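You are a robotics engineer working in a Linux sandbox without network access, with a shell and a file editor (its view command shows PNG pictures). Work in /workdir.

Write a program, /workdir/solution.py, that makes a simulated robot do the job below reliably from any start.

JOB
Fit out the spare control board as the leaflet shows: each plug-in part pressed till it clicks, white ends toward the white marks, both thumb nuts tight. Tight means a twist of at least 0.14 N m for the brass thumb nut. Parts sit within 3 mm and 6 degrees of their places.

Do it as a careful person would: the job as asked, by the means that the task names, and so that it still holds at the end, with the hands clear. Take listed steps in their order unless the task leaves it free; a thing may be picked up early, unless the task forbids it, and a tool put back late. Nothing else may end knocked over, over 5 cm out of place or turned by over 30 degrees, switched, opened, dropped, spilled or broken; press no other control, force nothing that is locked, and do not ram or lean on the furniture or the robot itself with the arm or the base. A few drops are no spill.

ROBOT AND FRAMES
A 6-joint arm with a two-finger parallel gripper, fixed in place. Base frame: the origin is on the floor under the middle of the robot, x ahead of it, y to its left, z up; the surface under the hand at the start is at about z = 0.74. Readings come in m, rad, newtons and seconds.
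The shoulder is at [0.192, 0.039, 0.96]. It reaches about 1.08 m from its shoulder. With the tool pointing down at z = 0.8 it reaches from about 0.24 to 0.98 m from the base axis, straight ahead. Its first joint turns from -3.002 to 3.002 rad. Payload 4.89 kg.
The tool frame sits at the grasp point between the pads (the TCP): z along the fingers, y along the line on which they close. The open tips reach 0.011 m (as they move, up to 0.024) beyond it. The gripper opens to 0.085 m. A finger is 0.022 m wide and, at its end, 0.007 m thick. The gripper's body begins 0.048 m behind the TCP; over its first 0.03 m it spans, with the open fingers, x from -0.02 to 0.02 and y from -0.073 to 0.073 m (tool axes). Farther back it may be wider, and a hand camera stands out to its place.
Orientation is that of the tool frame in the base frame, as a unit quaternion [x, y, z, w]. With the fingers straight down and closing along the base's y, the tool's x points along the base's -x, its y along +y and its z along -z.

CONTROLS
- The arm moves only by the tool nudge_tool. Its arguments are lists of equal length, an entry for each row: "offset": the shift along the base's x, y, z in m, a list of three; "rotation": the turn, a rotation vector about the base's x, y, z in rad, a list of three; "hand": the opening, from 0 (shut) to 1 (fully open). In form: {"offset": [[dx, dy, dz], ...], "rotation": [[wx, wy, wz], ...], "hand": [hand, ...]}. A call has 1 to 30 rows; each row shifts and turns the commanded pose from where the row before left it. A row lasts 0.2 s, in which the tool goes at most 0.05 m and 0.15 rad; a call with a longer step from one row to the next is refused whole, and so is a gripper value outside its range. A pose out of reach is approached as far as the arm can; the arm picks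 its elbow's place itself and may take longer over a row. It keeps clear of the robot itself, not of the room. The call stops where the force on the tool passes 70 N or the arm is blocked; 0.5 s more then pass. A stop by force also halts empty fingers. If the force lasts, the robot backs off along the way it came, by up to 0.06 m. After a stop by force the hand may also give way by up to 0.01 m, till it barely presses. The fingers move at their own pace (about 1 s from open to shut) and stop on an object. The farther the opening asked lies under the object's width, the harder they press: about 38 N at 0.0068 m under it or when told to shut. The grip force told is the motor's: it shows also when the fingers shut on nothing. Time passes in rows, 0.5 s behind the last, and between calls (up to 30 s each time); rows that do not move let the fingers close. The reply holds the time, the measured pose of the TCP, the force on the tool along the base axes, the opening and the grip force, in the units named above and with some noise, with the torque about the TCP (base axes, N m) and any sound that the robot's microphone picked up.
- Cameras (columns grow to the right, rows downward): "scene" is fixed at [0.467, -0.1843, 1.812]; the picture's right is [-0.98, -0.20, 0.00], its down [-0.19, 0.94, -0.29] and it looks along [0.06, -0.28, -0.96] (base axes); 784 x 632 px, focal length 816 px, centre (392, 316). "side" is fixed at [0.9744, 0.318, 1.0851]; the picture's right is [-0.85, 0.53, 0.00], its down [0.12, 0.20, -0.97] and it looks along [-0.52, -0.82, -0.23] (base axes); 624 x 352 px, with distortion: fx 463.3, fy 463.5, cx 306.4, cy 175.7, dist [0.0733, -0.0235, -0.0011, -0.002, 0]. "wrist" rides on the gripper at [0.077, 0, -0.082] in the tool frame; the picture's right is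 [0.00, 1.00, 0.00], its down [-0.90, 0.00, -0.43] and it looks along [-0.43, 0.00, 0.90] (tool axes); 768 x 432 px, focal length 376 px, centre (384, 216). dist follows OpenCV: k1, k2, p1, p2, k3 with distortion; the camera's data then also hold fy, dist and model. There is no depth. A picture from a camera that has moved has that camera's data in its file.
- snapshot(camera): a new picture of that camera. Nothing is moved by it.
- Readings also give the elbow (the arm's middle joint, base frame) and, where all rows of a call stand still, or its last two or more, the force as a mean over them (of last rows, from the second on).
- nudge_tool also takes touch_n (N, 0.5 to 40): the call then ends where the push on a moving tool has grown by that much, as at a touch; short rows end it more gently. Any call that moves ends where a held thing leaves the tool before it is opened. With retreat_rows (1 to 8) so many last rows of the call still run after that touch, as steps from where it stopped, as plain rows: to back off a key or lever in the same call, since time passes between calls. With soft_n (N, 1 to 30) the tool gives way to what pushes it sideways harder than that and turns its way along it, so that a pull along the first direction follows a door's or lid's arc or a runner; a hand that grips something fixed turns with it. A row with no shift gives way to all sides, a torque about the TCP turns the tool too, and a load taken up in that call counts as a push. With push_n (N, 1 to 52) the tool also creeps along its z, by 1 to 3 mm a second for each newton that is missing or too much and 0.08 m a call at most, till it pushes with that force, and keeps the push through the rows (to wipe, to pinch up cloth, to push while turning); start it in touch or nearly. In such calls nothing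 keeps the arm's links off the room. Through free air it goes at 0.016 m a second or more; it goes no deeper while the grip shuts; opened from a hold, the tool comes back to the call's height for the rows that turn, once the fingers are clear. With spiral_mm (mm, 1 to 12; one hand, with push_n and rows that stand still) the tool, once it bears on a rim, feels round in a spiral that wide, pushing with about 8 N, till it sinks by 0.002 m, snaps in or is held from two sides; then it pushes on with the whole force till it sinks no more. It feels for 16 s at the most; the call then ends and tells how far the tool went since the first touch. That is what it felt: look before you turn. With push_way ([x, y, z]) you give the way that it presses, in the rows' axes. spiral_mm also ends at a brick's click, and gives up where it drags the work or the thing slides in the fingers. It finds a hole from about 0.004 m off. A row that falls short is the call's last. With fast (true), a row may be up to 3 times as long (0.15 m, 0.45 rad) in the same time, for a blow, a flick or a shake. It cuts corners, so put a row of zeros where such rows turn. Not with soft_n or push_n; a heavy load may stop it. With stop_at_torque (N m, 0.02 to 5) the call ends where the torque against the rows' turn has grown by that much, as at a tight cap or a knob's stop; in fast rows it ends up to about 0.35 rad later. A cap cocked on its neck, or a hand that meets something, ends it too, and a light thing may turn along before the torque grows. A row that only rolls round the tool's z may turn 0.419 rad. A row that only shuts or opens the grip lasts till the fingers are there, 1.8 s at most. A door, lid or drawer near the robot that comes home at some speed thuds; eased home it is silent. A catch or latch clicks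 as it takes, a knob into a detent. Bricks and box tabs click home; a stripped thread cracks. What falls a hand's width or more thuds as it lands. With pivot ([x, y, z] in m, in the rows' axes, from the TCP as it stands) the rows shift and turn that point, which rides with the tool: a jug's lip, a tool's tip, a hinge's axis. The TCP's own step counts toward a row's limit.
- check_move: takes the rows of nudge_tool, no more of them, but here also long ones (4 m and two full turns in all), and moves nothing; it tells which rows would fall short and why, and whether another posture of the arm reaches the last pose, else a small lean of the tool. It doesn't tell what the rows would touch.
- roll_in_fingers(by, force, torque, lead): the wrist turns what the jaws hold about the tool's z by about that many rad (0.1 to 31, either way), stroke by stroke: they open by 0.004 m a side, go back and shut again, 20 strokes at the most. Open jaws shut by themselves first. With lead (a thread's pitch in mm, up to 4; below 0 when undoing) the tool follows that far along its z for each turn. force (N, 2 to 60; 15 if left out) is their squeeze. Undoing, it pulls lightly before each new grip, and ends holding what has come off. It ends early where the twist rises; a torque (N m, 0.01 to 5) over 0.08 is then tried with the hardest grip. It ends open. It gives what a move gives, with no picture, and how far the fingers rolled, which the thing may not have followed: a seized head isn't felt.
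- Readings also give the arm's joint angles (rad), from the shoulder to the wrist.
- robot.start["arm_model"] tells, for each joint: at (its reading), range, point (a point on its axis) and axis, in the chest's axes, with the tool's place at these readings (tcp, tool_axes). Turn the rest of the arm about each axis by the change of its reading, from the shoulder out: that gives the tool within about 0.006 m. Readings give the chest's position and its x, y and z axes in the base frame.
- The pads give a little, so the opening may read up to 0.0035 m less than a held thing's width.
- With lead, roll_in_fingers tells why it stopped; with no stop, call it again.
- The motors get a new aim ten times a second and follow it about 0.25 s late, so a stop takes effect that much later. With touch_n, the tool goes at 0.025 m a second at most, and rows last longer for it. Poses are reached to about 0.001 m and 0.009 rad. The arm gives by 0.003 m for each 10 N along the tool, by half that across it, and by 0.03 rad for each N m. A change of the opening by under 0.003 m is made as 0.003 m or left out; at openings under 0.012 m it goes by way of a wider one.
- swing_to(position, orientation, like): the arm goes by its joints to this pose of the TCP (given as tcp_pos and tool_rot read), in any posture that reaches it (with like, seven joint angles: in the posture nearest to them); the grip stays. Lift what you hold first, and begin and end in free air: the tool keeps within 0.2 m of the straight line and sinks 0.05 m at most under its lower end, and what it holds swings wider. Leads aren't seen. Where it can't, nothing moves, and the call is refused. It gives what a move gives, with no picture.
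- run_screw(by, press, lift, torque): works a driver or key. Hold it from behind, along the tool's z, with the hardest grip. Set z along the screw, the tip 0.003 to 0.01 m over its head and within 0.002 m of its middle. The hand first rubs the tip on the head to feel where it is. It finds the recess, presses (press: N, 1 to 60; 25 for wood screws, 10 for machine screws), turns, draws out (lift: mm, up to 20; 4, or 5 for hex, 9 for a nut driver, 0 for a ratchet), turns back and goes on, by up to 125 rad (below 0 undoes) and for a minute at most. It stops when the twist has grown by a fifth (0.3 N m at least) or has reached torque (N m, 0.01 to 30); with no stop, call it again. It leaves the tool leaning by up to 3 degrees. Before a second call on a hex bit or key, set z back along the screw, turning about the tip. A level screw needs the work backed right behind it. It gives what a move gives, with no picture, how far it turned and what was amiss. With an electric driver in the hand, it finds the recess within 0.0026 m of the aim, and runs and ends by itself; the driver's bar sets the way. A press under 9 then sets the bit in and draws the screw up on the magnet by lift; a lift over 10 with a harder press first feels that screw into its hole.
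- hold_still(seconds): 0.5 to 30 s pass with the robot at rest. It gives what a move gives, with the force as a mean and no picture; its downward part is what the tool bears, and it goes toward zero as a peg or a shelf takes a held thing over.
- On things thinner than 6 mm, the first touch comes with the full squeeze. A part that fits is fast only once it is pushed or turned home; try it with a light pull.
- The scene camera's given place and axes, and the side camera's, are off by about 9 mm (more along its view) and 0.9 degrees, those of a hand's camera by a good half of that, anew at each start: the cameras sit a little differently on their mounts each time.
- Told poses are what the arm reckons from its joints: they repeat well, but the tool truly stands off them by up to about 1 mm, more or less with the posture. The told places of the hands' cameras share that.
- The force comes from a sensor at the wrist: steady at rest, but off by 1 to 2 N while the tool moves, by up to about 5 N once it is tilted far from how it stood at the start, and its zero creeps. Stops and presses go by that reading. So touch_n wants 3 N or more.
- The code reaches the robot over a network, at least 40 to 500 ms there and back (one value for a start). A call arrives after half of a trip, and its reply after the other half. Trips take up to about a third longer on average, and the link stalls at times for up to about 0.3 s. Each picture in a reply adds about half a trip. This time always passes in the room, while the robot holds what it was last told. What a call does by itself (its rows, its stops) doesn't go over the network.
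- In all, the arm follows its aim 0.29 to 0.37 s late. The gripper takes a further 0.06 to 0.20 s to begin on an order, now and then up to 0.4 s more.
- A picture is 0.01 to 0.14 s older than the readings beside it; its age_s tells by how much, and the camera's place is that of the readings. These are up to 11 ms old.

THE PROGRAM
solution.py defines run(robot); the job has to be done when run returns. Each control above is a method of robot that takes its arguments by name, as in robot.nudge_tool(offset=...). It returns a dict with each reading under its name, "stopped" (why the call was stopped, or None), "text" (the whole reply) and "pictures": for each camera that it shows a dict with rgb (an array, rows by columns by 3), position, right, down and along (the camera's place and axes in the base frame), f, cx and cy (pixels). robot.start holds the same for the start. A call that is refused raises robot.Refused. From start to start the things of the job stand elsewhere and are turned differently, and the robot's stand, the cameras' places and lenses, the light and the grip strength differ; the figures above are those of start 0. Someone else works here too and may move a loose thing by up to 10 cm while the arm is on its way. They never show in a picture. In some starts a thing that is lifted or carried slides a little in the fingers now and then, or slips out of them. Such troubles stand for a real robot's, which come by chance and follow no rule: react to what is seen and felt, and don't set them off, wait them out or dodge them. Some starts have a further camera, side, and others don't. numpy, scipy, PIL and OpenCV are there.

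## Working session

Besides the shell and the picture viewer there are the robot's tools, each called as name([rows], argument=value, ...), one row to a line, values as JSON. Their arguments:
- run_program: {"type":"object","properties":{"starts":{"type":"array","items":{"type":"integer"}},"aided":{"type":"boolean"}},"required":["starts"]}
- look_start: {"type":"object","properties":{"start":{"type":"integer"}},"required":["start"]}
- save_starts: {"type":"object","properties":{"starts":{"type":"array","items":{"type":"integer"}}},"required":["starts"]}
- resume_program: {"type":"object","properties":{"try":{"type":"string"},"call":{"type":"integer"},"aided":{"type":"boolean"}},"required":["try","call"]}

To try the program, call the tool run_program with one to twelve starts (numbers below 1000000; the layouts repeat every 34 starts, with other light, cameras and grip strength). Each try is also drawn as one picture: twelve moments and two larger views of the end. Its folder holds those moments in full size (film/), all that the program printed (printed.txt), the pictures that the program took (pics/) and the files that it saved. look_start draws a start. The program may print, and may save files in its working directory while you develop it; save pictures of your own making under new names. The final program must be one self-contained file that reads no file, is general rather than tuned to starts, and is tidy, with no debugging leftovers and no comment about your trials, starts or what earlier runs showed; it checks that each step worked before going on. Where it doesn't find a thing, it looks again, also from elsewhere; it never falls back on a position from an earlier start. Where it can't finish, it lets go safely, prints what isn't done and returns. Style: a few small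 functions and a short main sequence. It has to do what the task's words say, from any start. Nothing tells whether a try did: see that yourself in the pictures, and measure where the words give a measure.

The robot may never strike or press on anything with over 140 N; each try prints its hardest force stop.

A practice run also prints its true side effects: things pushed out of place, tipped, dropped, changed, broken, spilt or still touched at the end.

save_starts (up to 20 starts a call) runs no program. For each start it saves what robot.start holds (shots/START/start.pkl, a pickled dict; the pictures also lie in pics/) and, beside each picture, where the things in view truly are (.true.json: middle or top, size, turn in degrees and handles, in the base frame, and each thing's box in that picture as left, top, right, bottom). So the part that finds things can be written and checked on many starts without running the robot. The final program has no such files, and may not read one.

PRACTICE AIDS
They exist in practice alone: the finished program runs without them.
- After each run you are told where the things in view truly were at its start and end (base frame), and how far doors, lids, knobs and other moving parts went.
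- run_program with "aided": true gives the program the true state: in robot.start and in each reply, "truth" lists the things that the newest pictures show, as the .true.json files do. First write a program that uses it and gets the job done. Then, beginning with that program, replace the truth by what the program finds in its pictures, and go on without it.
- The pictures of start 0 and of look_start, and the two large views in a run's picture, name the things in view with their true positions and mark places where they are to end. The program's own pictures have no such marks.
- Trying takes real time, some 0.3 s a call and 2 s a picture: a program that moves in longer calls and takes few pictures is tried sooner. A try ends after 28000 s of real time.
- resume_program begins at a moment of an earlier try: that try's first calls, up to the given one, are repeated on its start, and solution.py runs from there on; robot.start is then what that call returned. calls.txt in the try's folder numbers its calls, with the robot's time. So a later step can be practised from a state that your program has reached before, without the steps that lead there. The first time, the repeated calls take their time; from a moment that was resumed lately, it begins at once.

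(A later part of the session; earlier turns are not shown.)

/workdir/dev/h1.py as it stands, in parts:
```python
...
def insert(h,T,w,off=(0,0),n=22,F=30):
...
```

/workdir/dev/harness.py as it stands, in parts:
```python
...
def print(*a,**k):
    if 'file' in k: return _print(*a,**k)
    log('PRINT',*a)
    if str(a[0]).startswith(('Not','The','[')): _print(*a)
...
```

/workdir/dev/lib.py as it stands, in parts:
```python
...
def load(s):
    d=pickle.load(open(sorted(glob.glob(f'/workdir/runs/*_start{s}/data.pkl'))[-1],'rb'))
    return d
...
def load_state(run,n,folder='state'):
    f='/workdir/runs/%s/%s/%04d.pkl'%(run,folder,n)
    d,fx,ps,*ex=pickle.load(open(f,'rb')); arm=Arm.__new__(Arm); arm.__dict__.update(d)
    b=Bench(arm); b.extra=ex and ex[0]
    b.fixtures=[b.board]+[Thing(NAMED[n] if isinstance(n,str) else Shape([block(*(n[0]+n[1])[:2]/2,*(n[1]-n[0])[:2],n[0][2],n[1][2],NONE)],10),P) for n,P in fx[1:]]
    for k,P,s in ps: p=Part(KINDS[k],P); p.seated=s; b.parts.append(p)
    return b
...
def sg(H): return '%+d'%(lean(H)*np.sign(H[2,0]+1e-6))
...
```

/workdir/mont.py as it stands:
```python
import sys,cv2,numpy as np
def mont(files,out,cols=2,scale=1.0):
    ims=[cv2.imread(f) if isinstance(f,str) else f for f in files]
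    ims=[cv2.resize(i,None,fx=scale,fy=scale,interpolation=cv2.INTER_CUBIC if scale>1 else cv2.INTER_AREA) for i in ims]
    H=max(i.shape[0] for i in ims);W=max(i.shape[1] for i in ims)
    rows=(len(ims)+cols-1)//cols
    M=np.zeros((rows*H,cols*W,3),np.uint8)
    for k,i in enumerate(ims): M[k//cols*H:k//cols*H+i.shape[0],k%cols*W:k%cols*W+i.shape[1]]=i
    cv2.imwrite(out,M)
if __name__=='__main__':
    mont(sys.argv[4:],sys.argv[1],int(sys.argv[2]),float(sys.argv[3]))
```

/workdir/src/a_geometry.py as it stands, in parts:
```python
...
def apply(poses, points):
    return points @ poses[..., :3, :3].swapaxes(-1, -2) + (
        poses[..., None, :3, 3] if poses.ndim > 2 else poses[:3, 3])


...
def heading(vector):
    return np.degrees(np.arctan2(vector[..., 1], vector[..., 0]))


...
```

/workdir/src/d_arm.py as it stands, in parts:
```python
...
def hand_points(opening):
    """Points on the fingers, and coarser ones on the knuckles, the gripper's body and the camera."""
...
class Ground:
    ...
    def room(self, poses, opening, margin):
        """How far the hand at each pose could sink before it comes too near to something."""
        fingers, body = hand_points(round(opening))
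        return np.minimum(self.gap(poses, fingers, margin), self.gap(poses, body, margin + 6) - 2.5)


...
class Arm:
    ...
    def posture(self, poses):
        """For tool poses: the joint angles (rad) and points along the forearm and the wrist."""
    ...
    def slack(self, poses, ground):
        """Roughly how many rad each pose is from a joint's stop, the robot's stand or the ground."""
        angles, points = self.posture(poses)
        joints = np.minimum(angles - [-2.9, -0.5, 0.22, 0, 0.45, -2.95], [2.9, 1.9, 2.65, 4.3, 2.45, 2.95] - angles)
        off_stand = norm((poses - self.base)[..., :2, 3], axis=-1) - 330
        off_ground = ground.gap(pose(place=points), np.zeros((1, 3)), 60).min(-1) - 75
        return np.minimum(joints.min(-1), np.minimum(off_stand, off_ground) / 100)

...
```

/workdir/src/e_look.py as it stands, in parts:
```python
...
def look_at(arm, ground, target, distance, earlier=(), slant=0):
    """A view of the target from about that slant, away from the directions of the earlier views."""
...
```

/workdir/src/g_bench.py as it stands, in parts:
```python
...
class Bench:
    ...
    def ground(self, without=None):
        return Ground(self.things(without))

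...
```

```bash
cd /workdir; ls runs | tail -20; ls runs/027_start22 | head; cat dev/lg.sh; cat dev/sum.py; head -c 3000 /tmp/all.txt; nproc; free -g
```

```text
022_start8
023_start10
024_start10
025_start24
026_start12
026_start17
026_start18
026_start20
026_start21
026_start23
026_start30
026_start33
027_start0
027_start13
027_start15
027_start22
027_start25
027_start26
027_start46
027_start9
calls.txt
film
film.png
fits
log.txt
ov
pics
printed.txt
solution.py
state
#!/bin/bash
# lg.sh run from to
sed 's/; the commanded pose[^|F]*//; s/the force on the tool changed by as much as was asked/touch/; s/nudge_tool //; s/  */ /g' /workdir/runs/$1/log.txt | awk -v a=$2 -v b=$3 '{n=substr($1,2)+0; if ($1 !~ /^\[[0-9]+\]$/ || (n>=a && n<=b)) print}' | cut -c1-190
import sys,glob,re,collections
for d in sorted(glob.glob('/workdir/runs/%s_start*'%sys.argv[1]),key=lambda d:int(d.split('start')[-1])):
    L=open(d+'/log.txt').read().split('\n')
    print(d.split('/')[-1],[l for l in L if 'END' in l],'plans',sum('PLAN' in l for l in L),'surveys',sum(' survey ' in l for l in L),'shoves',sum('SHOVE' in l for l in L))
    print('    ','; '.join(l.replace('PRINT ','') for l in L if 'PRINT' in l)[:900])
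    for l in L:
        m=re.search(r'fit (.*) at .* tilt (\d+) merit (\S+) .*TRUE (.{6}) d\[(.*)\] tilt (\d+)',l)
        if m and float(m[3])>1.4 and (max(abs(float(x)) for x in m[5].split())>2.5 or abs(int(m[2])-int(m[6]))>8): print('     MISFIT',re.sub(' +',' ',l))
        if re.search('crack|Traceback|Error|blocked|passe[sd] 70|out of reach',l): print('     !!',l[:200])
== 0 [0.3454, -0.4979, 1.0709] [0.0, 1.0, -0.001, 0.0] ['scene', 'wrist', 'side'] [0.1924, 0.0388, 0.0] [-0.0, 0.0001, 0.9601]
    blue fuse      [0.604, -0.651, 0.742] 99.0 87 [0.739, 0.745] 
    brass thumb nu [0.518, -0.703, 0.747] -76.0 0 [0.74, 0.754] 
    brass thumb nu [0.616, -0.474, 0.759] 57.0 0 [0.752, 0.766] 
    fuse and hood  [0.348, -0.716, 0.756] -135.0 0 [0.74, 0.772] 
    orange relay   [0.345, -0.421, 0.748] -149.0 90 [0.74, 0.757] 
    orange relay   [0.64, -0.583, 0.75] -83.0 90 [0.74, 0.76] 
    processor modu [0.436, -0.395, 0.748] -85.0 0 [0.74, 0.756] 
    red fuse       [0.437, -0.687, 0.742] -17.0 87 [0.739, 0.745] 
    stepper driver [0.508, -0.38, 0.748] -121.0 96 [0.739, 0.758] 
    stepper driver [0.614, -0.22, 0.748] 44.0 96 [0.739, 0.758] 
    stepper driver [0.695, -0.555, 0.748] 136.0 96 [0.739, 0.758] 
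    stepper driver [0.784, -0.284, 0.748] 79.0 96 [0.739, 0.758] 
    vented hood    [0.327, -0.736, 0.767] -45.0 0 [0.761, 0.774] 
    yellow fuse    [0.476, -0.884, 0.742] 75.0 87 [0.739, 0.745] 
== 1 [0.634, 0.0149, 1.063] [0.0, 1.0, 0.0, 0.001] ['scene', 'wrist', 'side'] [0.0888, 0.135, 0.0] [-0.0001, 0.0, 0.96]
    blue fuse      [0.588, -0.16, 0.742] -166.0 87 [0.739, 0.745] 
    brass thumb nu [0.642, -0.406, 0.747] 149.0 0 [0.74, 0.754] 
    brass thumb nu [0.688, -0.3, 0.747] 54.0 0 [0.74, 0.754] 
    module holder  [0.802, 0.08, 0.747] -90.0 0 [0.74, 0.754] 
    orange relay   [0.768, 0.182, 0.748] -61.0 90 [0.74, 0.757] 
    orange relay   [0.913, 0.175, 0.748] -39.0 90 [0.74, 0.757] 
    processor modu [0.628, -0.04, 0.748] 123.0 0 [0.74, 0.756] 
    red fuse       [0.925, -0.198, 0.742] -167.0 87 [0.739, 0.745] 
    stepper driver [0.696, -0.008, 0.748] -161.0 96 [0.739, 0.758] 
    stepper driver [0.856, 0.227, 0.748] -104.0 96 [0.739, 0.758] 
    stepper driver [0.925, -0.028, 0.748] 63.0 96 [0.739, 0.758] 
    stepper driver [0.936, -0.144, 0.748] -151.0 96 [0.739, 0.758] 
    vented hood    [0.798, -0.478, 0.767] 0.0 0 [0.761, 0.774] 
    yellow fuse    [0.669, -0.142, 0.742] -1.0 87 [0.739, 0.745] 
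== 2 [0.5067, 0.2467, 1.1102] [-0.001, 1.0, 0.0, 0.001] ['scene', 'wrist', 'side'] [0.0274, 0.1341, 0.0] [-0.0001, 0.0, 0.9601]
    blue fuse      [0.413, 0.495, 0.742] -125.0 87 [0.739, 0.745] 
    brass thumb nu [0.598, 0.408, 0.759] -48.0 0 [0.752, 0.766] 
    brass thumb nu [0.74, 0.296, 0.747] -38.0 0 [0.74, 0.754] 
    fuse and hood  [0.601, 0.094, 0.756] -87.0 0 [0.74, 0.772] 
    orange relay   [0.365, 0.355, 0.748] -171.0 90 [0.74, 0.757] 
    orange relay   [0.734, 0.515, 0.748] -115.0 90 [0.74, 0.757] 
    processor modu [0.557, 0.739, 0.748] -179.0 0 [0.74, 0.756] 
    red fuse       [0.546, 0.215, 0.742] 3.0 87 [0.739, 0.745] 
    stepper driver [0.354, 0.462, 0.748] 171.0 96 [0.739, 0.758] 
    stepper driver [0.71, 0.373, 0.75] 31.0 118 [0.734, 0.766] 
    stepper driver [0.75, 0.577, 0.748] 24.0 96 [0.739, 0.758] 
    stepper driver [0.768, 0.632, 0.748] 150.0 96 [0.739, 0.758] 
    ve2
               total        used        free      shared  buff/cache   available
Mem:               3           0           3           0           0           3
Swap:              0           0           0
```

```bash
cd /workdir; dev/lg.sh 027_start22 0 200 | cut -c1-200 | head -90
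```

```text
[18] cal True base [ 290.7 -608. -738.5] fingers [-0.2 -0.2 0.3] mount [6.2 3.1 2.1] cpu 5
[48] survey 15 0
[48] fixtures [([-152.0, 170.0], 2), ([-240.0, -5.0], 0), ([209.0, -117.0], -16)] cpu 24
[48] cloths [(array([396., 53., 0.]), array([520., 205., 80.]))]
[54] fit hood at [ 236.9 -125.7 28. ] tilt 0 merit 3.41 off 31 TRUE vented d[ 0.5 0.2 -0.4] tilt 0
[60] fit processor at [-171.7 -268.9 8. ] tilt 0 merit 4.20 off 8 TRUE proces d[0.2 0.3 0.7] tilt 0
[66] fit relay at [ 15.4 -193.7 8.5] tilt 89 merit 3.84 off 5 TRUE orange d[-0. 0.2 0.1] tilt 90
[72] fit relay at [-133.4 124.8 8.5] tilt 89 merit 3.88 off 4 TRUE orange d[-0.3 0.6 -0.6] tilt 90
[78] fit thumb nut at [ 70. -196.8 6.7] tilt 0 merit 4.93 off 2 TRUE brass d[0.4 0.3 0.9] tilt 0
[84] fit thumb nut at [-37.2 25.6 21.5] tilt 0 merit 3.86 off 3 TRUE brass d[ 0.6 -0.1 0.6] tilt 1
[90] fit red fuse at [ 67.5 128.6 2.2] tilt 87 merit 3.74 off 6 TRUE red fu d[-0.1 -0.1 -0.2] tilt 87
[96] fit blue fuse at [ 345.8 -169.9 2.2] tilt 87 merit 3.89 off 6 TRUE blue f d[0.6 0.4 0.5] tilt 87
[102] fit yellow fuse at [110.8 133. 2.2] tilt 87 merit 3.84 off 6 TRUE yellow d[ 0.6 0.4 -0.2] tilt 87
[109] fit stepper driver at [-349. 53.6 8.4] tilt 96 merit 3.42 off 3 TRUE steppe d[ 0.3 0.8 -0.4] tilt 96
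[116] fit stepper driver at [-150.8 -93.1 8.4] tilt 95 merit 3.77 off 3 TRUE steppe d[ 0.2 0.5 -0. ] tilt 96
[122] fit stepper driver at [ -70. -181.4 8.4] tilt 96 merit 3.73 off 4 TRUE steppe d[-0.6 0.8 0.2] tilt 96
[124] inspect NO stepper driver [ 184. -153. 21.]
[130] fit stepper driver at [ 172. -208.5 26.8] tilt 179 merit 1.62 off 10 TRUE brass d[-101.6 12. -19.2] tilt 0
[131] stopped in row 18: the force on the tool passed its limit at 70 N (the readings are from after the stop) F [-5.3 -1.7 2.9] w 83.5
[132] inspect NO stepper driver [212. 373. 7.]
[133] stopped in row 18: the force on the tool passed its limit at 76 N (the readings are from after the stop) F [-8.9 5.2 2.9] w 82.7
[134] inspect NO stepper driver [170. 373. 7.]
[140] fit stepper driver at [232.7 -33.2 20.2] tilt 143 merit 0.75 off 9 TRUE vented d[ 4.7 -92.2 7.3] tilt 0
[140] stock 13 cpu 58 real 261 rss 475
[140] PLAN thumb nut [-37. 26. 22.] tilt 0 pick +29 w22+12 -> +29 +12 rest0 [-310. -240.] tip [-3.8 -1.6 7.9]
[142] track 0.2 shift [-0.1 -0.2 0. ] TRUE brass d[0.7 0.1 0.6] tilt 1
[146] close_in True miss [ 0.2 0.5 -0.4] 0.3 deg
[147] grip w 21.8 F [ 0.7 -0.9 1.1]
[150] track 0.0 shift [ 0. 0. -0.] TRUE brass d[-0.3 0.2 0.7] tilt 2
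[152] close_in True miss [ 0.1 0.1 -0.6] 0.4 deg
[153] stopped in row 7: touch F [ 0.5 -2. 1.3] w 21.8
[162] fit thumb nut at [-310.3 -239.7 6.8] tilt 0 merit 5.23 off 2 TRUE brass d[-0.3 0.1 0.8] tilt 0
[162] PLAN stepper driver [-151. -93. 8.] tilt 95 pick -35 w23+5 -> +59 +12 rest0 [-120. -130.] tip [-1.5 -0. 11.9]
[164] track 0.4 shift [ 0.2 -0.3 -0.3] TRUE steppe d[0. 0.8 0.3] tilt 96
[168] close_in True miss [-0.4 -0.5 0.4] 0.4 deg
[169] grip w 22.6 F [-0.1 2. 1.8]
[172] track 0.4 shift [-0.4 0. -0.3] TRUE steppe d[-0.1 0.2 -0.7] tilt 1
[174] close_in True miss [0.1 0.1 0.3] 0.4 deg
[175] stopped in row 9: touch F [0.5 2.3 4.8] w 22.6
[184] fit stepper driver at [-120.4 -130.1 12.8] tilt 0 merit 3.95 off 7 TRUE steppe d[-0.2 0.6 0.6] tilt 0
[184] PLAN stepper driver [-120. -130. 13.] tilt 0 pick +0 w23+12 -> +0 +12 SEAT [-57. 42.] tip [ 0. -0. 7.9]
[186] track 0.5 shift [-0.3 0.3 0.2] TRUE steppe d[0.1 0.3 0.5] tilt 0
[190] close_in True miss [0.3 0.4 0.1] 0.2 deg
[191] grip w 22.6 F [ 0.2 -0.5 0.7]
[194] track 0.1 shift [ 0.1 -0. 0. ] TRUE steppe d[-0.6 1.1 -0.2] tilt 1
[194] seat shift [ 0.1 -0.1 0. ]
[197] close_in True miss [0.3 1.1 0.5] 0.5 deg
[198] the tool went since the first touch: [-0.0006, -0.0007, -0.0059]|heard: snap|stopped in row 10: it sank and bears again, or is held from two sides F [0.9 0.1 2. ] w 22.6
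[198] press_home at [ 0.6 -0.5 -1.3]
```

```bash
cd /workdir; ls runs/027_start22/film runs/027_start22/pics | head -40; sed -n 125,136p runs/027_start22/calls.txt | cut -c1-250; grep -n "passed its limit\|leant" runs/027_start22/log.txt | cut -c1-200 | head -70
```

```text
runs/027_start22/film:
00_0s.png
01_71s.png
02_252s.png
03_512s.png
04_880s.png
05_1350s.png
06_1856s.png
07_2816s.png
08_3293s.png
09_3850s.png
10_4732s.png
11_5254s.png

runs/027_start22/pics:
000_scene.json
000_scene.png
000_side.json
000_side.png
000_wrist.json
000_wrist.png
001_scene.json
001_scene.png
004_wrist.json
004_wrist.png
006_wrist.json
006_wrist.png
009_wrist.json
009_wrist.png
013_wrist.json
013_wrist.png
016_wrist.json
016_wrist.png
019_wrist.json
019_wrist.png
022_wrist.json
022_wrist.png
025_wrist.json
025_wrist.png
028_wrist.json
125 323.2 s nudge_tool
126 323.4 s snapshot
127 326.9 s nudge_tool
128 327.0 s snapshot
129 331.1 s nudge_tool
130 331.3 s snapshot
131 338.0 s nudge_tool
132 338.1 s snapshot
133 344.0 s nudge_tool
134 344.1 s snapshot
135 348.1 s nudge_tool
136 348.2 s snapshot
19:[131]     nudge_tool stopped in row 18: the force on the tool passed its limit at 70 N (the readings are from after the stop) F [-5.3 -1.7  2.9] w 83.5
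21:[133]     nudge_tool stopped in row 18: the force on the tool passed its limit at 76 N (the readings are from after the stop) F [-8.9  5.2  2.9] w 82.7
91:[365]     nudge_tool stopped in row 11: the force on the tool passed its limit at 70 N (the readings are from after the stop) F [-4.9 -1.3  1.8] w 49.9
94:[369]     nudge_tool stopped in row 23: the force on the tool passed its limit at 78 N (the readings are from after the stop) F [-2.6  1.   1.4] w 38.2
96:[373]     nudge_tool stopped in row 17: the force on the tool passed its limit at 79 N (the readings are from after the stop) F [-5.6 -1.8  2.5] w 40.2
98:[375]     nudge_tool stopped in row 18: the force on the tool passed its limit at 73 N (the readings are from after the stop) F [-5.  -2.1  0.5] w 38.6
99:[377]     nudge_tool stopped in row 6: the force on the tool passed its limit at 90 N (the readings are from after the stop) F [-5.1 -1.8  1.9] w 38.2
100:[379]     nudge_tool stopped in row 5: the force on the tool passed its limit at 100 N (the readings are from after the stop) F [-5.3 -2.   1.3] w 38.6
119:[515]     nudge_tool stopped in row 14: the force on the tool passed its limit at 70 N (the readings are from after the stop) F [-2.7 -1.4  2.6] w 38.6
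144:[644]     nudge_tool stopped in row 13: the force on the tool passed its limit at 86 N (the readings are from after the stop) F [-6.1 -2.4  4.5] w 35.1
145:[646]     nudge_tool stopped in row 6: the force on the tool passed its limit at 85 N (the readings are from after the stop) F [-5.   0.   3.4] w 35.1
146:[648]     nudge_tool stopped in row 5: the force on the tool passed its limit at 72 N (the readings are from after the stop) F [-1.5  0.7  0.8] w 39.8
158:[716]     nudge_tool stopped in row 4: the force on the tool passed its limit at 81 N (the readings are from after the stop) F [-9.9  1.7  5.2] w 35.5
160:[718]     nudge_tool stopped in row 5: the force on the tool passed its limit at 87 N (the readings are from after the stop) F [-11.2   2.9   6.2] w 35.9
208:[927]     nudge_tool stopped in row 11: the force on the tool passed its limit at 70 N (the readings are from after the stop) F [-3.9  1.7  1.8] w 45.6
209:[929]     nudge_tool stopped in row 13: the force on the tool passed its limit at 72 N (the readings are from after the stop) F [-5.1  1.9  0.3] w 31.2
210:[931]     nudge_tool stopped in row 10: the force on the tool passed its limit at 82 N (the readings are from after the stop) F [-8.7  1.7  3.3] w 36.3
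212:[933]     nudge_tool stopped in row 13: the force on the tool passed its limit at 83 N (the readings are from after the stop) F [-11.   -1.8   3.9] w 51.5
214:[935]     nudge_tool stopped in row 8: the force on the tool passed its limit at 87 N (the readings are from after the stop) F [-16.9   1.3   9.6] w 43.3
215:[937]     nudge_tool stopped in row 5: the force on the tool passed its limit at 96 N (the readings are from after the stop) F [-15.1   2.    8.1] w 41.7
216:[939]     nudge_tool stopped in row 5: the force on the tool passed its limit at 101 N (the readings are from after the stop) F [-10.    2.2   6. ] w 39.4
218:[941]     nudge_tool stopped in row 5: the force on the tool passed its limit at 96 N (the readings are from after the stop) F [-12.4  -0.5   7.7] w 39.8
219:[943]     nudge_tool stopped in row 5: the force on the tool passed its limit at 76 N (the readings are from after the stop) F [-9.5 -1.6  6.4] w 42.1
220:[945]     nudge_tool stopped in row 4: the force on the tool passed its limit at 70 N (the readings are from after the stop) F [-9.1 -1.7  5.6] w 40.6
225:[987]     nudge_tool stopped in row 8: the force on the tool passed its limit at 85 N (the readings are from after the stop) F [-10.1   1.9   8.8] w 33.5
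228:[991]     nudge_tool stopped in row 13: the force on the tool passed its limit at 70 N (the readings are from after the stop) F [-4.3  1.8  4.7] w 34.7
229:[993]     nudge_tool stopped in row 5: the force on the tool passed its limit at 96 N (the readings are from after the stop) F [-8.2 -1.9  3.8] w 34.3
230:[995]     nudge_tool stopped in row 4: the force on the tool passed its limit at 102 N (the readings are from after the stop) F [-4.7 -1.4  1.3] w 35.1
232:[997]     nudge_tool stopped in row 4: the force on the tool passed its limit at 70 N (the readings are from after the stop) F [-9.  -0.6  4.9] w 34.7
233:[999]     nudge_tool stopped in row 4: the force on the tool passed its limit at 70 N (the readings are from after the stop) F [-5.8 -2.8  3.2] w 35.1
234:[1001]     nudge_tool stopped in row 4: the force on the tool passed its limit at 77 N (the readings are from after the stop) F [-4.8 -1.3  2.3] w 35.5
237:[1009]     nudge_tool stopped in row 18: the force on the tool passed its limit at 70 N (the readings are from after the stop) F [-2.4  1.5  1.4] w 37.1
255:[1113]     nudge_tool stopped in row 7: the force on the tool passed its limit at 79 N (the readings are from after the stop) F [-0.5  0.4  0.4] w 38.2
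257:[1115]     nudge_tool the forearm leant on something, up to 7 N F [0.  0.3 2.2] w 38.2
259:[1117]     nudge_tool the forearm leant on something, up to 7 N F [0.1 0.1 0.8] w 38.2
263:[1127]     nudge_tool the forearm leant on something, up to 79 N|hardest press of base, trunk or arm so far: 78 N|stopped in row 26: the arm was blocked (forearm on something outside) F [-1.4  1.3
266:[1130]     nudge_tool the forearm leant on something, up to 100 N|hardest press of base, trunk or arm so far: 97 N|stopped in row 14: the arm was blocked (forearm on something outside) F [-0.9  0.
301:[1183]     nudge_tool hardest press of base, trunk or arm so far: 97 N|stopped in row 19: the force on the tool passed its limit at 75 N (the readings are from after the stop) F [-0.1 -0.4  0.4] w
311:[1195]     nudge_tool hardest press of base, trunk or arm so far: 97 N|stopped in row 3: the force on the tool passed its limit at 78 N (the readings are from after the stop) F [-1.1  1.9  2. ] w 
717:[1763]     nudge_tool hardest press of base, trunk or arm so far: 97 N|stopped in row 11: the force on the tool passed its limit at 105 N (the readings are from after the stop) F [-1.2  0.8  4.2] 
719:[1765]     nudge_tool hardest press of base, trunk or arm so far: 97 N|stopped in row 4: the force on the tool passed its limit at 92 N (the readings are from after the stop) F [-0.4  1.5  4.6] w 
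813:[1914]     nudge_tool hardest press of base, trunk or arm so far: 97 N|stopped in row 7: the force on the tool passed its limit at 101 N (the readings are from after the stop) F [-2.9 -6.1  0.5] w
815:[1916]     nudge_tool hardest press of base, trunk or arm so far: 97 N|stopped in row 4: the force on the tool passed its limit at 100 N (the readings are from after the stop) F [-3.4 -6.5  1. ] w
817:[1918]     nudge_tool hardest press of base, trunk or arm so far: 97 N|stopped in row 4: the force on the tool passed its limit at 80 N (the readings are from after the stop) F [-2.1 -5.8  0.8] w 
819:[1920]     nudge_tool hardest press of base, trunk or arm so far: 97 N|stopped in row 4: the force on the tool passed its limit at 98 N (the readings are from after the stop) F [-1.8 -6.4  1.5] w 
821:[1922]     nudge_tool hardest press of base, trunk or arm so far: 97 N|stopped in row 4: the force on the tool passed its limit at 78 N (the readings are from after the stop) F [-3.9 -5.2  2.3] w 
823:[1924]     nudge_tool hardest press of base, trunk or arm so far: 97 N|stopped in row 4: the force on the tool passed its limit at 81 N (the readings are from after the stop) F [-2.7 -6.1  2.6] w 
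826:[1926]     nudge_tool hardest press of base, trunk or arm so far: 97 N|stopped in row 8: the force on the tool passed its limit at 77 N (the readings are from after the stop) F [-1.2 -6.4  2.8] w 
1016:[2118]     nudge_tool hardest press of base, trunk or arm so far: 97 N|stopped in row 5: the force on the tool passed its limit at 79 N (the readings are from after the stop) F [-0.2 -0.6  0.1] w
1033:[2150]     nudge_tool hardest press of base, trunk or arm so far: 97 N|stopped in row 8: the force on the tool passed its limit at 76 N (the readings are from after the stop) F [-3.2 -4.2  3.1] w
```

View /workdir/runs/027_start22/film.png

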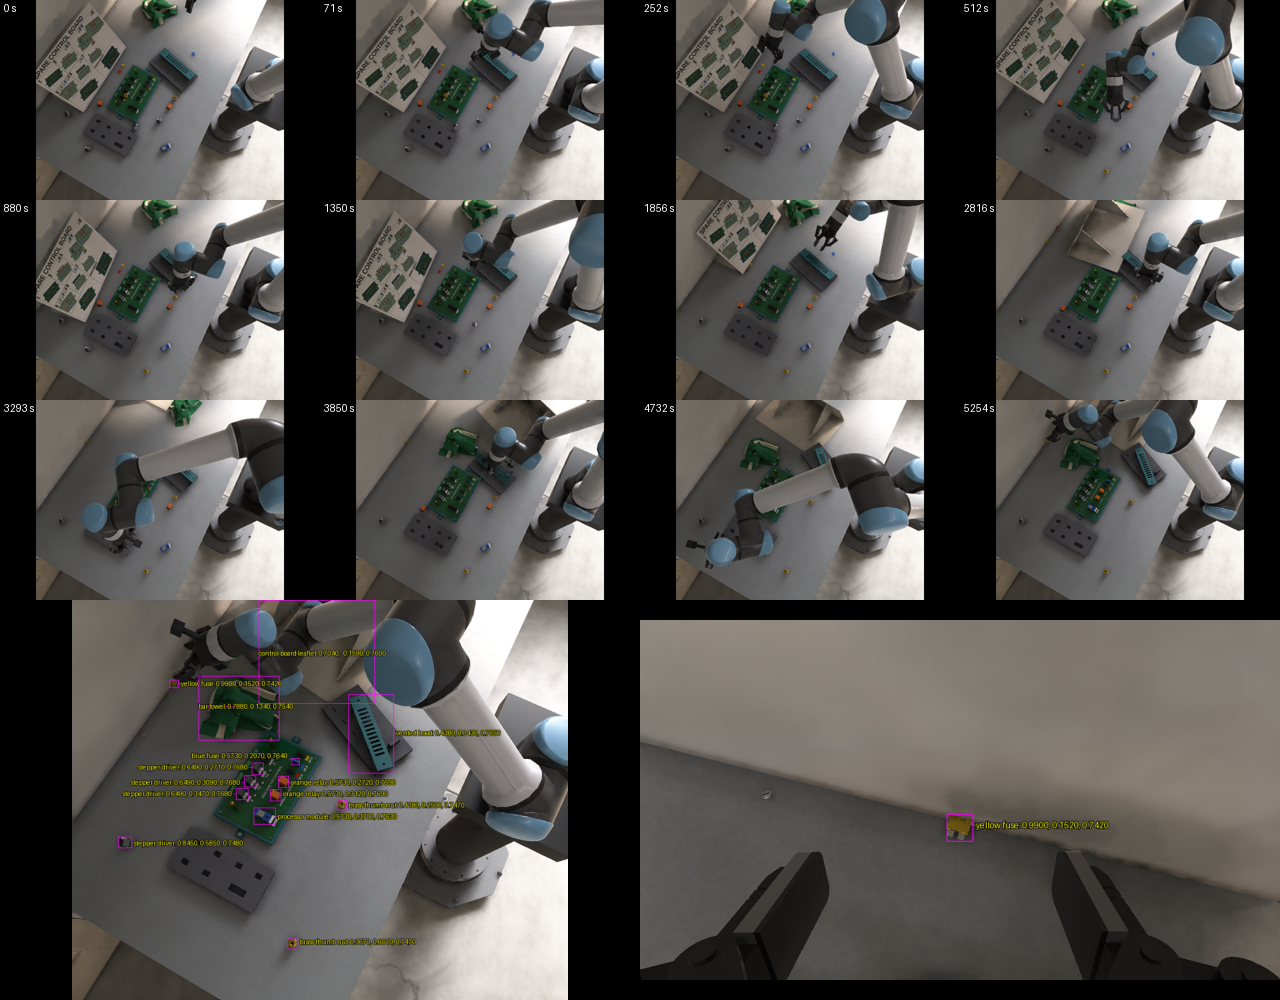

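```bash
cd /workdir; ls shots | tr '\n' ' '; ls shots/22 shots/22/pics; python3 - <<'E'
import json,glob
for f in glob.glob('/workdir/shots/22/pics/*.true.json'):
    d=json.load(open(f)); print(f, type(d), list(d)[:5] if isinstance(d,dict) else len(d))
    T=d['things'] if isinstance(d,dict) else d
    for t in T: print('  ',{k:v for k,v in t.items() if k in('name','centre','size','turn','yaw','tilt')})
    break
E
```

```text
0 1 10 11 12 13 14 15 16 17 18 19 2 20 21 22 23 24 25 26 27 28 29 3 30 31 32 33 4 5 6 7 8 9 shots/22:
pics
start.pkl

shots/22/pics:
000_scene.json
000_scene.png
000_scene.true.json
000_side.json
000_side.png
000_side.true.json
000_wrist.json
000_wrist.png
000_wrist.true.json
/workdir/shots/22/pics/000_wrist.true.json <class 'dict'> ['time_s', 'things']
   {'name': 'vented hood', 'centre': [0.481, 0.053, 0.767], 'size': [0.216, 0.044, 0.013], 'yaw': -16.0, 'tilt': 0}
   {'name': 'stepper driver', 'centre': [0.843, 0.543, 0.748], 'size': [0.017, 0.023, 0.026], 'yaw': -147.0, 'tilt': 96}
   {'name': 'stepper driver', 'centre': [0.426, 0.361, 0.748], 'size': [0.017, 0.023, 0.026], 'yaw': -112.0, 'tilt': 96}
   {'name': 'stepper driver', 'centre': [0.661, 0.639, 0.748], 'size': [0.017, 0.023, 0.026], 'yaw': -109.0, 'tilt': 96}
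   {'name': 'stepper driver', 'centre': [0.514, 0.441, 0.748], 'size': [0.017, 0.023, 0.026], 'yaw': 158.0, 'tilt': 96}
   {'name': 'processor module', 'centre': [0.338, 0.462, 0.748], 'size': [0.021, 0.049, 0.016], 'yaw': -37.0, 'tilt': 0}
   {'name': 'orange relay', 'centre': [0.413, 0.275, 0.748], 'size': [0.017, 0.02, 0.028], 'yaw': 75.0, 'tilt': 90}
   {'name': 'orange relay', 'centre': [0.732, 0.424, 0.748], 'size': [0.017, 0.02, 0.028], 'yaw': 109.0, 'tilt': 90}
   {'name': 'red fuse', 'centre': [0.735, 0.223, 0.742], 'size': [0.005, 0.019, 0.019], 'yaw': -169.0, 'tilt': 87}
   {'name': 'blue fuse', 'centre': [0.437, -0.056, 0.742], 'size': [0.005, 0.019, 0.019], 'yaw': 32.0, 'tilt': 87}
   {'name': 'yellow fuse', 'centre': [0.74, 0.179, 0.742], 'size': [0.005, 0.019, 0.019], 'yaw': -80.0, 'tilt': 87}
   {'name': 'brass thumb nut', 'centre': [0.632, 0.327, 0.762], 'size': [0.022, 0.022, 0.014], 'yaw': -140.0, 'tilt': 1}
   {'name': 'brass thumb nut', 'centre': [0.41, 0.22, 0.747], 'size': [0.022, 0.022, 0.014], 'yaw': 171.0, 'tilt': 0}
   {'name': 'fuse and hood holder', 'centre': [0.489, 0.081, 0.756], 'size': [0.125, 0.24, 0.032], 'yaw': -106.0, 'tilt': 0}
   {'name': 'bar towel', 'centre': [0.743, -0.212, 0.76]}
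```

```bash
cd /workdir; cat > dev/layouts.py <<'E'
import json,glob,pickle,numpy as np
def things(s):
    T={}
    for f in sorted(glob.glob(f'/workdir/shots/{s}/pics/*.true.json')):
        for t in json.load(open(f))['things']: T[(t['name'],tuple(t['centre']))]=t
    return list(T.values())
def layout(s):
    T=things(s); b=[t for t in T if t['name'].startswith('control board') and 'leaf' not in t['name']]
    return T,b
if __name__=='__main__':
    for s in (0,22):
        for t in things(s): print(s,{k:v for k,v in t.items() if k in('name','centre','size','yaw','tilt')})
E
python3 dev/layouts.py | grep -v "fuse'\|relay\|driver\|nut"; for r in runs/0{17,18,22,26,27}_start*; do echo $r $(grep -h "cal True" $r/log.txt | cut -c1-60) $(grep -h fixtures $r/log.txt | cut -c1-90) ; done
```

```text
0 {'name': 'vented hood', 'centre': [0.327, -0.736, 0.767], 'size': [0.216, 0.044, 0.013], 'yaw': -45.0, 'tilt': 0}
0 {'name': 'processor module', 'centre': [0.436, -0.395, 0.748], 'size': [0.021, 0.049, 0.016], 'yaw': -85.0, 'tilt': 0}
0 {'name': 'fuse and hood holder', 'centre': [0.348, -0.716, 0.756], 'size': [0.125, 0.24, 0.032], 'yaw': -135.0, 'tilt': 0}
22 {'name': 'vented hood', 'centre': [0.481, 0.053, 0.767], 'size': [0.216, 0.044, 0.013], 'yaw': -16.0, 'tilt': 0}
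22 {'name': 'processor module', 'centre': [0.338, 0.462, 0.748], 'size': [0.021, 0.049, 0.016], 'yaw': -37.0, 'tilt': 0}
22 {'name': 'fuse and hood holder', 'centre': [0.489, 0.081, 0.756], 'size': [0.125, 0.24, 0.032], 'yaw': -106.0, 'tilt': 0}
22 {'name': 'bar towel', 'centre': [0.743, -0.212, 0.76]}
runs/017_start1 [19] cal True base [-159. -805.1 -742.7] fingers [ 0.2 -0.1 [49] fixtures [([-60.0, 176.0], 1), ([-240.0, -5.0], 0), ([290.0, -9.0], 0)] cpu 17
runs/017_start2 [18] cal True base [ 392.3 -607.7 -739. ] fingers [-0. -0.2 [48] fixtures [([0.0, 175.0], 0), ([-240.0, -5.0], 0), ([296.0, -6.0], 3)] cpu 16
runs/017_start3 [18] cal True base [ 345. -654.4 -739.7] fingers [-0.3 -0.8 [48] fixtures [([-83.0, 144.0], 2), ([-240.0, -7.0], 0), ([272.0, 21.0], 24)] cpu 17
runs/018_start2 [18] cal True base [ 393.2 -607.2 -739. ] fingers [-0.1 -0.3 [48] fixtures [([-1.0, 175.0], 0), ([-240.0, -5.0], 0), ([296.0, -5.0], 3)] cpu 25
runs/018_start3 [18] cal True base [ 345.2 -654. -739.9] fingers [-0.3 -0.7 [48] fixtures [([-83.0, 145.0], 2), ([-240.0, -7.0], 0), ([272.0, 20.0], 24)] cpu 26
runs/018_start4 [18] cal True base [ 340. -607.3 -739.9] fingers [-0. 0. [48] fixtures [([75.0, 162.0], -5), ([-240.0, -5.0], 0), ([294.0, -41.0], -3)] cpu 25
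runs/018_start5 [18] cal True base [ 340.6 -756.7 -740.3] fingers [ 0.2 -0.2 [48] fixtures [([-41.0, 183.0], 0), ([-240.0, -5.0], 0), ([257.0, -67.0], -6)] cpu 26
runs/018_start6 [18] cal True base [ 193.3 -758.2 -738.1] fingers [-0.5 0.1 [48] fixtures [([-64.0, 148.0], -3), ([-240.0, -5.0], 0), ([280.0, 29.0], 5)] cpu 26
runs/018_start7 [18] cal True base [ 286.8 -656.3 -740.8] fingers [0. 0.6 0 [48] fixtures [([-22.0, 166.0], 0), ([-240.0, -4.0], 0), ([222.0, -74.0], -6)] cpu 26
runs/022_start10 [19] cal True base [-264. -704.2 -740.6] fingers [-0.5 0.4 [49] fixtures [([12.0, 180.0], -2), ([-240.0, -3.0], 0), ([287.0, 31.0], -4)] cpu 31
runs/022_start11 [18] cal True base [ 234.7 -656.7 -740.6] fingers [-0.1 0.5 [48] fixtures [([21.0, 172.0], -2), ([-240.0, -4.0], 0), ([273.0, 8.0], -4)] cpu 30
runs/022_start14 [18] cal True base [ 294. -654.7 -739.4] fingers [-0.2 -0.5 [48] fixtures [([33.0, 165.0], -1), ([-240.0, -5.0], 0), ([291.0, -67.0], -23)] cpu 32
runs/022_start16 [18] cal True base [ 400.7 -701.3 -739.4] fingers [ 0.3 -0.9 [48] fixtures [([-5.0, 177.0], 3), ([-240.0, -7.0], 0), ([237.0, 13.0], 1)] cpu 31
runs/022_start19 [18] cal True base [ 291.4 -608.4 -738.6] fingers [-0.1 -0.1 [48] fixtures [([-0.0, 174.0], 0), ([-240.0, -5.0], 0), ([241.0, 26.0], -3)] cpu 30
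runs/022_start24 [18] cal True base [ 388.8 -605.4 -740.6] fingers [-0.1 -0.3 [48] fixtures [([-1.0, 180.0], 1), ([-235.0, -26.0], -1), ([225.0, -95.0], 1)] cpu 31
runs/022_start27 [18] cal True base [ 295.1 -652.5 -740.6] fingers [-0. -0.8 [48] fixtures [([11.0, 175.0], -1), ([-239.0, -6.0], 0), ([263.0, -80.0], 5)] cpu 32
runs/022_start8 [18] cal True base [ 236.9 -707.1 -741.4] fingers [-0.1 0.2 [48] fixtures [([35.0, 171.0], 1), ([-240.0, -4.0], 0), ([234.0, 26.0], 0)] cpu 30
runs/026_start12 [18] cal True base [ 229. -609.9 -739.9] fingers [-0.4 1.5 [48] fixtures [([-57.0, 143.0], 0), ([-241.0, -0.0], 0), ([259.0, -21.0], -2)] cpu 28
runs/026_start17 [18] cal True base [ 235.6 -609.4 -739.8] fingers [-0.5 0.5 [48] fixtures [([-19.0, 160.0], -4), ([-240.0, -4.0], 0), ([277.0, -72.0], 8)] cpu 25
runs/026_start18 [19] cal True base [ -61.4 -706.7 -740.7] fingers [0.2 0.1 0 [49] fixtures [([1.0, 177.0], -1), ([-240.0, -4.0], 0), ([279.0, -8.0], -6)] cpu 25
runs/026_start20 [18] cal True base [ 293.1 -606.7 -739.3] fingers [ 0.1 -0.5 [48] fixtures [([-17.0, 179.0], -1), ([-240.0, -6.0], 0), ([241.0, -1.0], 1)] cpu 26
runs/026_start21 [19] cal True base [ -58.8 -807.5 -740.4] fingers [-0.1 0. [49] fixtures [([0.0, 175.0], 0), ([-240.0, -5.0], 0), ([269.0, -4.0], 1)] cpu 26
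runs/026_start23 [18] cal True base [ 236.7 -660. -738.6] fingers [-0. 0.5 [48] fixtures [([3.0, 181.0], -1), ([-240.0, -4.0], 0), ([285.0, -24.0], 9)] cpu 27
runs/026_start30 [18] cal True base [ 287.2 -610.5 -738.4] fingers [-0. 0.6 [48] fixtures [([12.0, 167.0], -3), ([-240.0, -4.0], 0), ([284.0, -15.0], 14)] cpu 26
runs/026_start33 [19] cal True base [-302.8 -658.1 -742.5] fingers [ 0. -0.8 [49] fixtures [([-0.0, 175.0], 0), ([-240.0, -6.0], 0), ([244.0, 29.0], 11)] cpu 26
runs/027_start0 [19] cal True base [ -16.9 -758. -739. ] fingers [ 0. 0.5 [49] fixtures [([-22.0, 176.0], -3), ([-240.0, -4.0], 0), ([250.0, -6.0], 0)] cpu 24
runs/027_start13 [18] cal True base [ 341. -606.7 -739.6] fingers [ 0.1 -0. [48] fixtures [([9.0, 167.0], 1), ([-240.0, -5.0], 0), ([265.0, -33.0], 12)] cpu 25
runs/027_start15 [18] cal True base [ 344.7 -706.1 -738.9] fingers [-0.3 -0.1 [48] fixtures [([-2.0, 173.0], 2), ([-240.0, -5.0], 0), ([247.0, -46.0], -3)] cpu 25
runs/027_start22 [18] cal True base [ 290.7 -608. -738.5] fingers [-0.2 -0.2 [48] fixtures [([-152.0, 170.0], 2), ([-240.0, -5.0], 0), ([209.0, -117.0], -16)] cpu 24
runs/027_start25 [18] cal True base [ 190.3 -703.2 -742.2] fingers [-0.3 -0. [48] fixtures [([-1.0, 175.0], -1), ([-240.0, -5.0], 0), ([279.0, 14.0], -1)] cpu 25
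runs/027_start26 [18] cal True base [ 339.9 -607. -740. ] fingers [-0.4 -0.1 [48] fixtures [([-23.0, 156.0], -2), ([-240.0, -5.0], 0), ([278.0, -38.0], 0)] cpu 25
runs/027_start46 [18] cal True base [ 243.1 -605.7 -739.5] fingers [ 0.2 -0.1 [48] fixtures [([-57.0, 144.0], 1), ([-241.0, -6.0], 0), ([261.0, -18.0], -1)] cpu 24
runs/027_start9 [18] cal True base [ 348.1 -703.5 -739.3] fingers [ 0. -0.6 [48] fixtures [([7.0, 182.0], 1), ([-240.0, -8.0], 1), ([259.0, 27.0], -1)] cpu 25
```

```bash
cd /workdir; cat > dev/spread.py <<'E'
exec(open('/workdir/dev/lib.py').read())
sys.path.insert(0,'/workdir/dev'); from layouts import things
import re,os
P=[];seen=set()
for r in sorted(glob.glob('/workdir/runs/0[12]*_start*'),reverse=True):
    s=int(r.split('start')[-1])
    st=sorted(glob.glob(r+'/state/*.pkl'))
    if s>33 or s in seen or not st: continue
    seen.add(s)
    base=pickle.load(open(st[0],'rb'))[0]['base']
    for t in things(s):
        c=apply(base,np.multiply(t['centre'],1000))
        if c[1]>140 or abs(c[0])>380 or c[1]<-290: print(s,t['name'],c.round(),t.get('size'),'reach',norm(c[:2]-base[:2,3]).round())
print(sorted(set(range(34))-seen))
E
python3 dev/spread.py | grep -v "leaflet" | sort -k2 | cut -c1-120
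```

```text
[28, 29, 31, 32]
27 bar towel [500. 141.  20.] None reach 820.0
3 bar towel [501. 140.  21.] None reach 809.0
17 bar towel [502. 133.  19.] None reach 789.0
4 bar towel [502. 136.  20.] None reach 761.0
22 bar towel [502. 137.  20.] None reach 774.0
13 bar towel [503. 137.  20.] None reach 761.0
21 brass thumb nut [-18. 144.   7.] [0.022, 0.022, 0.014] reach 952.0
13 brass thumb nut [283. 157.   7.] [0.022, 0.022, 0.014] reach 766.0
17 orange relay [-301.  177.    8.] [0.017, 0.02, 0.028] reach 952.0
26 orange relay [-314.  162.    8.] [0.017, 0.02, 0.028] reach 1010.0
27 orange relay [-327.  184.    8.] [0.017, 0.02, 0.028] reach 1042.0
24 orange relay [-343.  149.    9.] [0.017, 0.02, 0.028] reach 1051.0
33 orange relay [-385.  105.    6.] [0.017, 0.02, 0.028] reach 768.0
25 processor module [-118. -300.    7.] [0.021, 0.049, 0.016] reach 508.0
13 processor module [-358.  198.    8.] [0.021, 0.049, 0.016] reach 1066.0
3 processor module [-368.  149.    8.] [0.021, 0.049, 0.016] reach 1074.0
6 processor module [-383.  -31.    8.] [0.021, 0.049, 0.016] reach 928.0
14 processor module [-395.  -26.    7.] [0.021, 0.049, 0.016] reach 933.0
5 red fuse [-46. 143.   2.] [0.005, 0.019, 0.019] reach 979.0
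12 red fuse [243. 170.   1.] [0.005, 0.019, 0.019] reach 780.0
21 stepper driver [-140.  145.    8.] [0.017, 0.023, 0.026] reach 956.0
4 stepper driver [-168.  183.    8.] [0.017, 0.023, 0.026] reach 939.0
2 stepper driver [-186.  143.    7.] [0.017, 0.023, 0.026] reach 948.0
24 stepper driver [-189.  141.    9.] [0.017, 0.023, 0.026] reach 944.0
18 stepper driver [-203.  145.    7.] [0.017, 0.023, 0.026] reach 863.0
5 stepper driver [-211.  147.    8.] [0.017, 0.023, 0.026] reach 1059.0
14 stepper driver [-223.  176.    8.] [0.017, 0.023, 0.026] reach 978.0
2 stepper driver [-241.  161.    7.] [0.017, 0.023, 0.026] reach 996.0
30 stepper driver [-251.  276.    7.] [0.017, 0.023, 0.026] reach 1037.0
27 stepper driver [-252.  147.    8.] [0.017, 0.023, 0.026] reach 969.0
22 stepper driver [-253.  236.    8.] [0.017, 0.023, 0.026] reach 1004.0
13 stepper driver [-262.  229.    8.] [0.017, 0.023, 0.026] reach 1030.0
10 stepper driver [-264.  153.    8.] [0.017, 0.023, 0.026] reach 857.0
11 stepper driver [-269.  215.    9.] [0.017, 0.023, 0.026] reach 1006.0
7 stepper driver [-274.  221.    8.] [0.017, 0.023, 0.026] reach 1041.0
24 stepper driver [-278.  196.    9.] [0.017, 0.023, 0.026] reach 1043.0
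25 stepper driver [-287.  187.    8.] [0.017, 0.023, 0.026] reach 1010.0
23 stepper driver [-313.  181.    8.] [0.017, 0.023, 0.026] reach 1004.0
18 stepper driver [-326.  166.    7.] [0.017, 0.023, 0.026] reach 912.0
33 stepper driver [-326.  171.    6.] [0.017, 0.023, 0.026] reach 829.0
21 stepper driver [-344.  155.    7.] [0.017, 0.023, 0.026] reach 1004.0
10 stepper driver [-365.  161.    8.] [0.017, 0.023, 0.026] reach 871.0
1 stepper driver [-388.   49.    7.] [0.017, 0.023, 0.026] reach 884.0
23 yellow fuse [  0. 140.   2.] [0.005, 0.019, 0.019] reach 834.0
25 yellow fuse [ 38. 153.   3.] [0.005, 0.019, 0.019] reach 869.0
2 yellow fuse [ 41. 140.   2.] [0.005, 0.019, 0.019] reach 826.0
6 yellow fuse [201. 184.   2.] [0.005, 0.019, 0.019] reach 943.0
16 yellow fuse [259. 228.   3.] [0.005, 0.019, 0.019] reach 940.0
0 yellow fuse [278. 203.   1.] [0.005, 0.019, 0.019] reach 1006.0
```

```bash
cd /workdir; dev/lg.sh 027_start22 1085 1135 | cut -c1-200; sed -n 1105,1132p runs/027_start22/calls.txt | cut -c1-100 | head -3
```

```text
[1086] fit stepper driver at [231.6 -38.4 27.4] tilt 179 merit 0.92 off 13 TRUE vented d[ 5.8 -87.1 0.1] tilt 0
[1088] inspect NO stepper driver [388. 137. 7.]
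[1089] inspect NO stepper driver [-478. 373. 7.]
[1095] fit stepper driver at [495.5 237. 12.8] tilt 179 merit 1.70 off 17 TRUE yellow d[-430.1 -47.5 -10. ] tilt 90
[1095] PLAN stepper driver [495. 237. 13.] tilt 179 pick +20 w23+12 -> +20 +12 rest179 [ -80. -170.] tip [ 4.9 -0. 14. ]
[1097] track inf shift [0. 0. 0.] TRUE blue f d[-149. -406.4 -10.2] tilt 87
[1097] PRINT stepper driver: it does not lie where it did
[1105] fit stepper driver at [495.7 237.2 12.8] tilt 179 merit 1.38 off 9 TRUE blue f d[-149.3 -406.7 -10.2] tilt 87
[1112] survey 4 0
[1113] stopped in row 7: the force on the tool passed its limit at 79 N (the readings are from after the stop) F [-0.5 0.4 0.4] w 38.2
[1114] inspect NO stepper driver [324. 325. 7.]
[1115] the forearm leant on something, up to 7 N F [0. 0.3 2.2] w 38.2
[1116] inspect NO stepper driver [344. 173. 7.]
[1117] the forearm leant on something, up to 7 N F [0.1 0.1 0.8] w 38.2
[1118] inspect NO stepper driver [432. 219. 7.]
[1124] fit stepper driver at [511.6 240.5 12.8] tilt 179 merit 1.29 off 10 TRUE blue f d[-165.1 -409.9 -10.2] tilt 87
[1126] inspect NO stepper driver [476. 215. 7.]
[1127] the forearm leant on something, up to 79 N|hardest press of base, trunk or arm so far: 78 N|stopped in row 26: the arm was blocked (forearm on something outside) F [-1.4 1.3 0.2] w 38
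[1128] inspect NO stepper driver [412. 327. 7.]
[1129] hardest press of base, trunk or arm so far: 78 N F [-0.2 0.5 -0.3] w 38.2
[1130] the forearm leant on something, up to 100 N|hardest press of base, trunk or arm so far: 97 N|stopped in row 14: the arm was blocked (forearm on something outside) F [-0.9 0.4 -0.7] w 
[1131] inspect NO stepper driver [420. 291. 7.]
[1132] hardest press of base, trunk or arm so far: 97 N F [-1.1 0.6 0.2] w 38.2
[1133] inspect NO stepper driver [444. 287. 7.]
[1134] hardest press of base, trunk or arm so far: 97 N F [ 0.1 -1.2 0.1] w 38.2
[1135] hardest press of base, trunk or arm so far: 97 N F [-0.2 -1.7 0.6] w 38.2
1105 2298.6 s snapshot
1106 2300.4 s snapshot
1107 2302.7 s nudge_tool
```

```bash
cd /workdir; ls runs/027_start22/pics | grep wrist.png | sed -n 40,70p | tr '\n' ' '; cat > /tmp/t1.py <<'E'
exec(open('/workdir/dev/lib.py').read())
b=load_state('027_start22',130,'fits'); arm=b.arm; g=b.ground()
print(arm.aim[:3,3])
def follow(poses,**k):
    for i,p in enumerate(poses): print(i+1,p[:3,3].round(),sg(p),'yaw %d'%heading(-p[:3,0]),'room %.0f'%g.room(p,85,10),'slack %.2f'%arm.slack(p,g), 'maxy',apply(p,hand_points(85)[1])[:,1].max().round(), arm.posture(p)[1].round().tolist())
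    return True
arm.follow=follow; arm.look=lambda:None
look_at(arm,g,np.array([212,373,7.]),150)
E
python3 /tmp/t1.py
```

```text
1002_wrist.png 1004_wrist.png 1006_wrist.png 1008_wrist.png 1010_wrist.png 1012_wrist.png 1014_wrist.png 1016_wrist.png 1018_wrist.png 101_wrist.png 1020_wrist.png 1022_wrist.png 1024_wrist.png 1026_wrist.png 1028_wrist.png 1030_wrist.png 1032_wrist.png 1034_wrist.png 1036_wrist.png 1038_wrist.png 103_wrist.png 1040_wrist.png 1042_wrist.png 1045_wrist.png 1047_wrist.png 1049_wrist.png 1051_wrist.png 1053_wrist.png 1055_wrist.png 1057_wrist.png 1059_wrist.png [ 163.5  -188.49   83.4 ]
1 [ 164. -188.   83.] -9 yaw 150 room 36 slack 0.10 maxy -118.0 [[200.0, -210.0, 322.0], [187.0, -309.0, 315.0], [320.0, -326.0, 315.0]]
2 [ 159. -160.   83.] -10 yaw 156 room 36 slack 0.16 maxy -88.0 [[191.0, -189.0, 321.0], [181.0, -288.0, 311.0], [314.0, -301.0, 311.0]]
3 [ 155. -131.   83.] -10 yaw 162 room 40 slack 0.22 maxy -60.0 [[182.0, -167.0, 321.0], [176.0, -266.0, 306.0], [309.0, -275.0, 306.0]]
4 [ 152. -101.   83.] -11 yaw 169 room 31 slack 0.27 maxy -32.0 [[175.0, -146.0, 320.0], [170.0, -244.0, 302.0], [304.0, -250.0, 302.0]]
5 [150. -72.  83.] -13 yaw 175 room 46 slack 0.33 maxy -5.0 [[168.0, -124.0, 318.0], [165.0, -222.0, 297.0], [299.0, -226.0, 297.0]]
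6 [148. -43.  82.] -14 yaw -178 room 45 slack 0.40 maxy 22.0 [[162.0, -103.0, 317.0], [161.0, -200.0, 292.0], [294.0, -201.0, 292.0]]
7 [147. -13.  82.] -16 yaw -172 room 44 slack 0.46 maxy 51.0 [[156.0, -81.0, 315.0], [156.0, -177.0, 287.0], [290.0, -177.0, 287.0]]
8 [147.  17.  82.] +18 yaw -167 room 42 slack 0.52 maxy 80.0 [[152.0, -58.0, 312.0], [153.0, -154.0, 281.0], [287.0, -152.0, 281.0]]
9 [148.  46.  82.] +19 yaw -161 room 42 slack 0.59 maxy 108.0 [[148.0, -36.0, 309.0], [149.0, -130.0, 275.0], [283.0, -128.0, 275.0]]
10 [150.  76.  82.] +21 yaw -156 room 53 slack 0.66 maxy 135.0 [[145.0, -14.0, 306.0], [147.0, -107.0, 269.0], [281.0, -104.0, 269.0]]
11 [152. 106.  81.] +23 yaw -150 room 53 slack 0.73 maxy 162.0 [[143.0, 9.0, 303.0], [145.0, -83.0, 263.0], [279.0, -79.0, 263.0]]
12 [155. 136.  81.] +25 yaw -145 room 53 slack 0.73 maxy 187.0 [[141.0, 32.0, 299.0], [144.0, -59.0, 256.0], [277.0, -55.0, 256.0]]
13 [158. 166.  81.] +27 yaw -139 room 53 slack 0.61 maxy 213.0 [[141.0, 55.0, 295.0], [143.0, -34.0, 249.0], [277.0, -31.0, 249.0]]
14 [163. 196.  81.] +29 yaw -133 room 54 slack 0.50 maxy 240.0 [[141.0, 78.0, 291.0], [143.0, -9.0, 242.0], [277.0, -6.0, 242.0]]
15 [168. 226.  81.] +31 yaw -126 room 56 slack 0.38 maxy 271.0 [[142.0, 101.0, 286.0], [144.0, 15.0, 235.0], [278.0, 18.0, 235.0]]
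16 [174. 256.  80.] +33 yaw -120 room 58 slack 0.26 maxy 300.0 [[144.0, 125.0, 281.0], [145.0, 41.0, 227.0], [279.0, 43.0, 227.0]]
17 [181. 286.  80.] +35 yaw -112 room 61 slack 0.14 maxy 329.0 [[146.0, 148.0, 276.0], [148.0, 66.0, 219.0], [282.0, 68.0, 219.0]]
18 [189. 316.  80.] +37 yaw -105 room 65 slack 0.02 maxy 357.0 [[150.0, 172.0, 271.0], [151.0, 92.0, 211.0], [285.0, 93.0, 211.0]]
19 [189. 316.  61.] +37 yaw -105 room 46 slack 0.02 maxy 357.0 [[150.0, 172.0, 252.0], [151.0, 92.0, 192.0], [285.0, 93.0, 192.0]]
20 [189. 316.  61.] +37 yaw -105 room 46 slack 0.02 maxy 357.0 [[150.0, 172.0, 252.0], [151.0, 92.0, 192.0], [285.0, 93.0, 192.0]]
```

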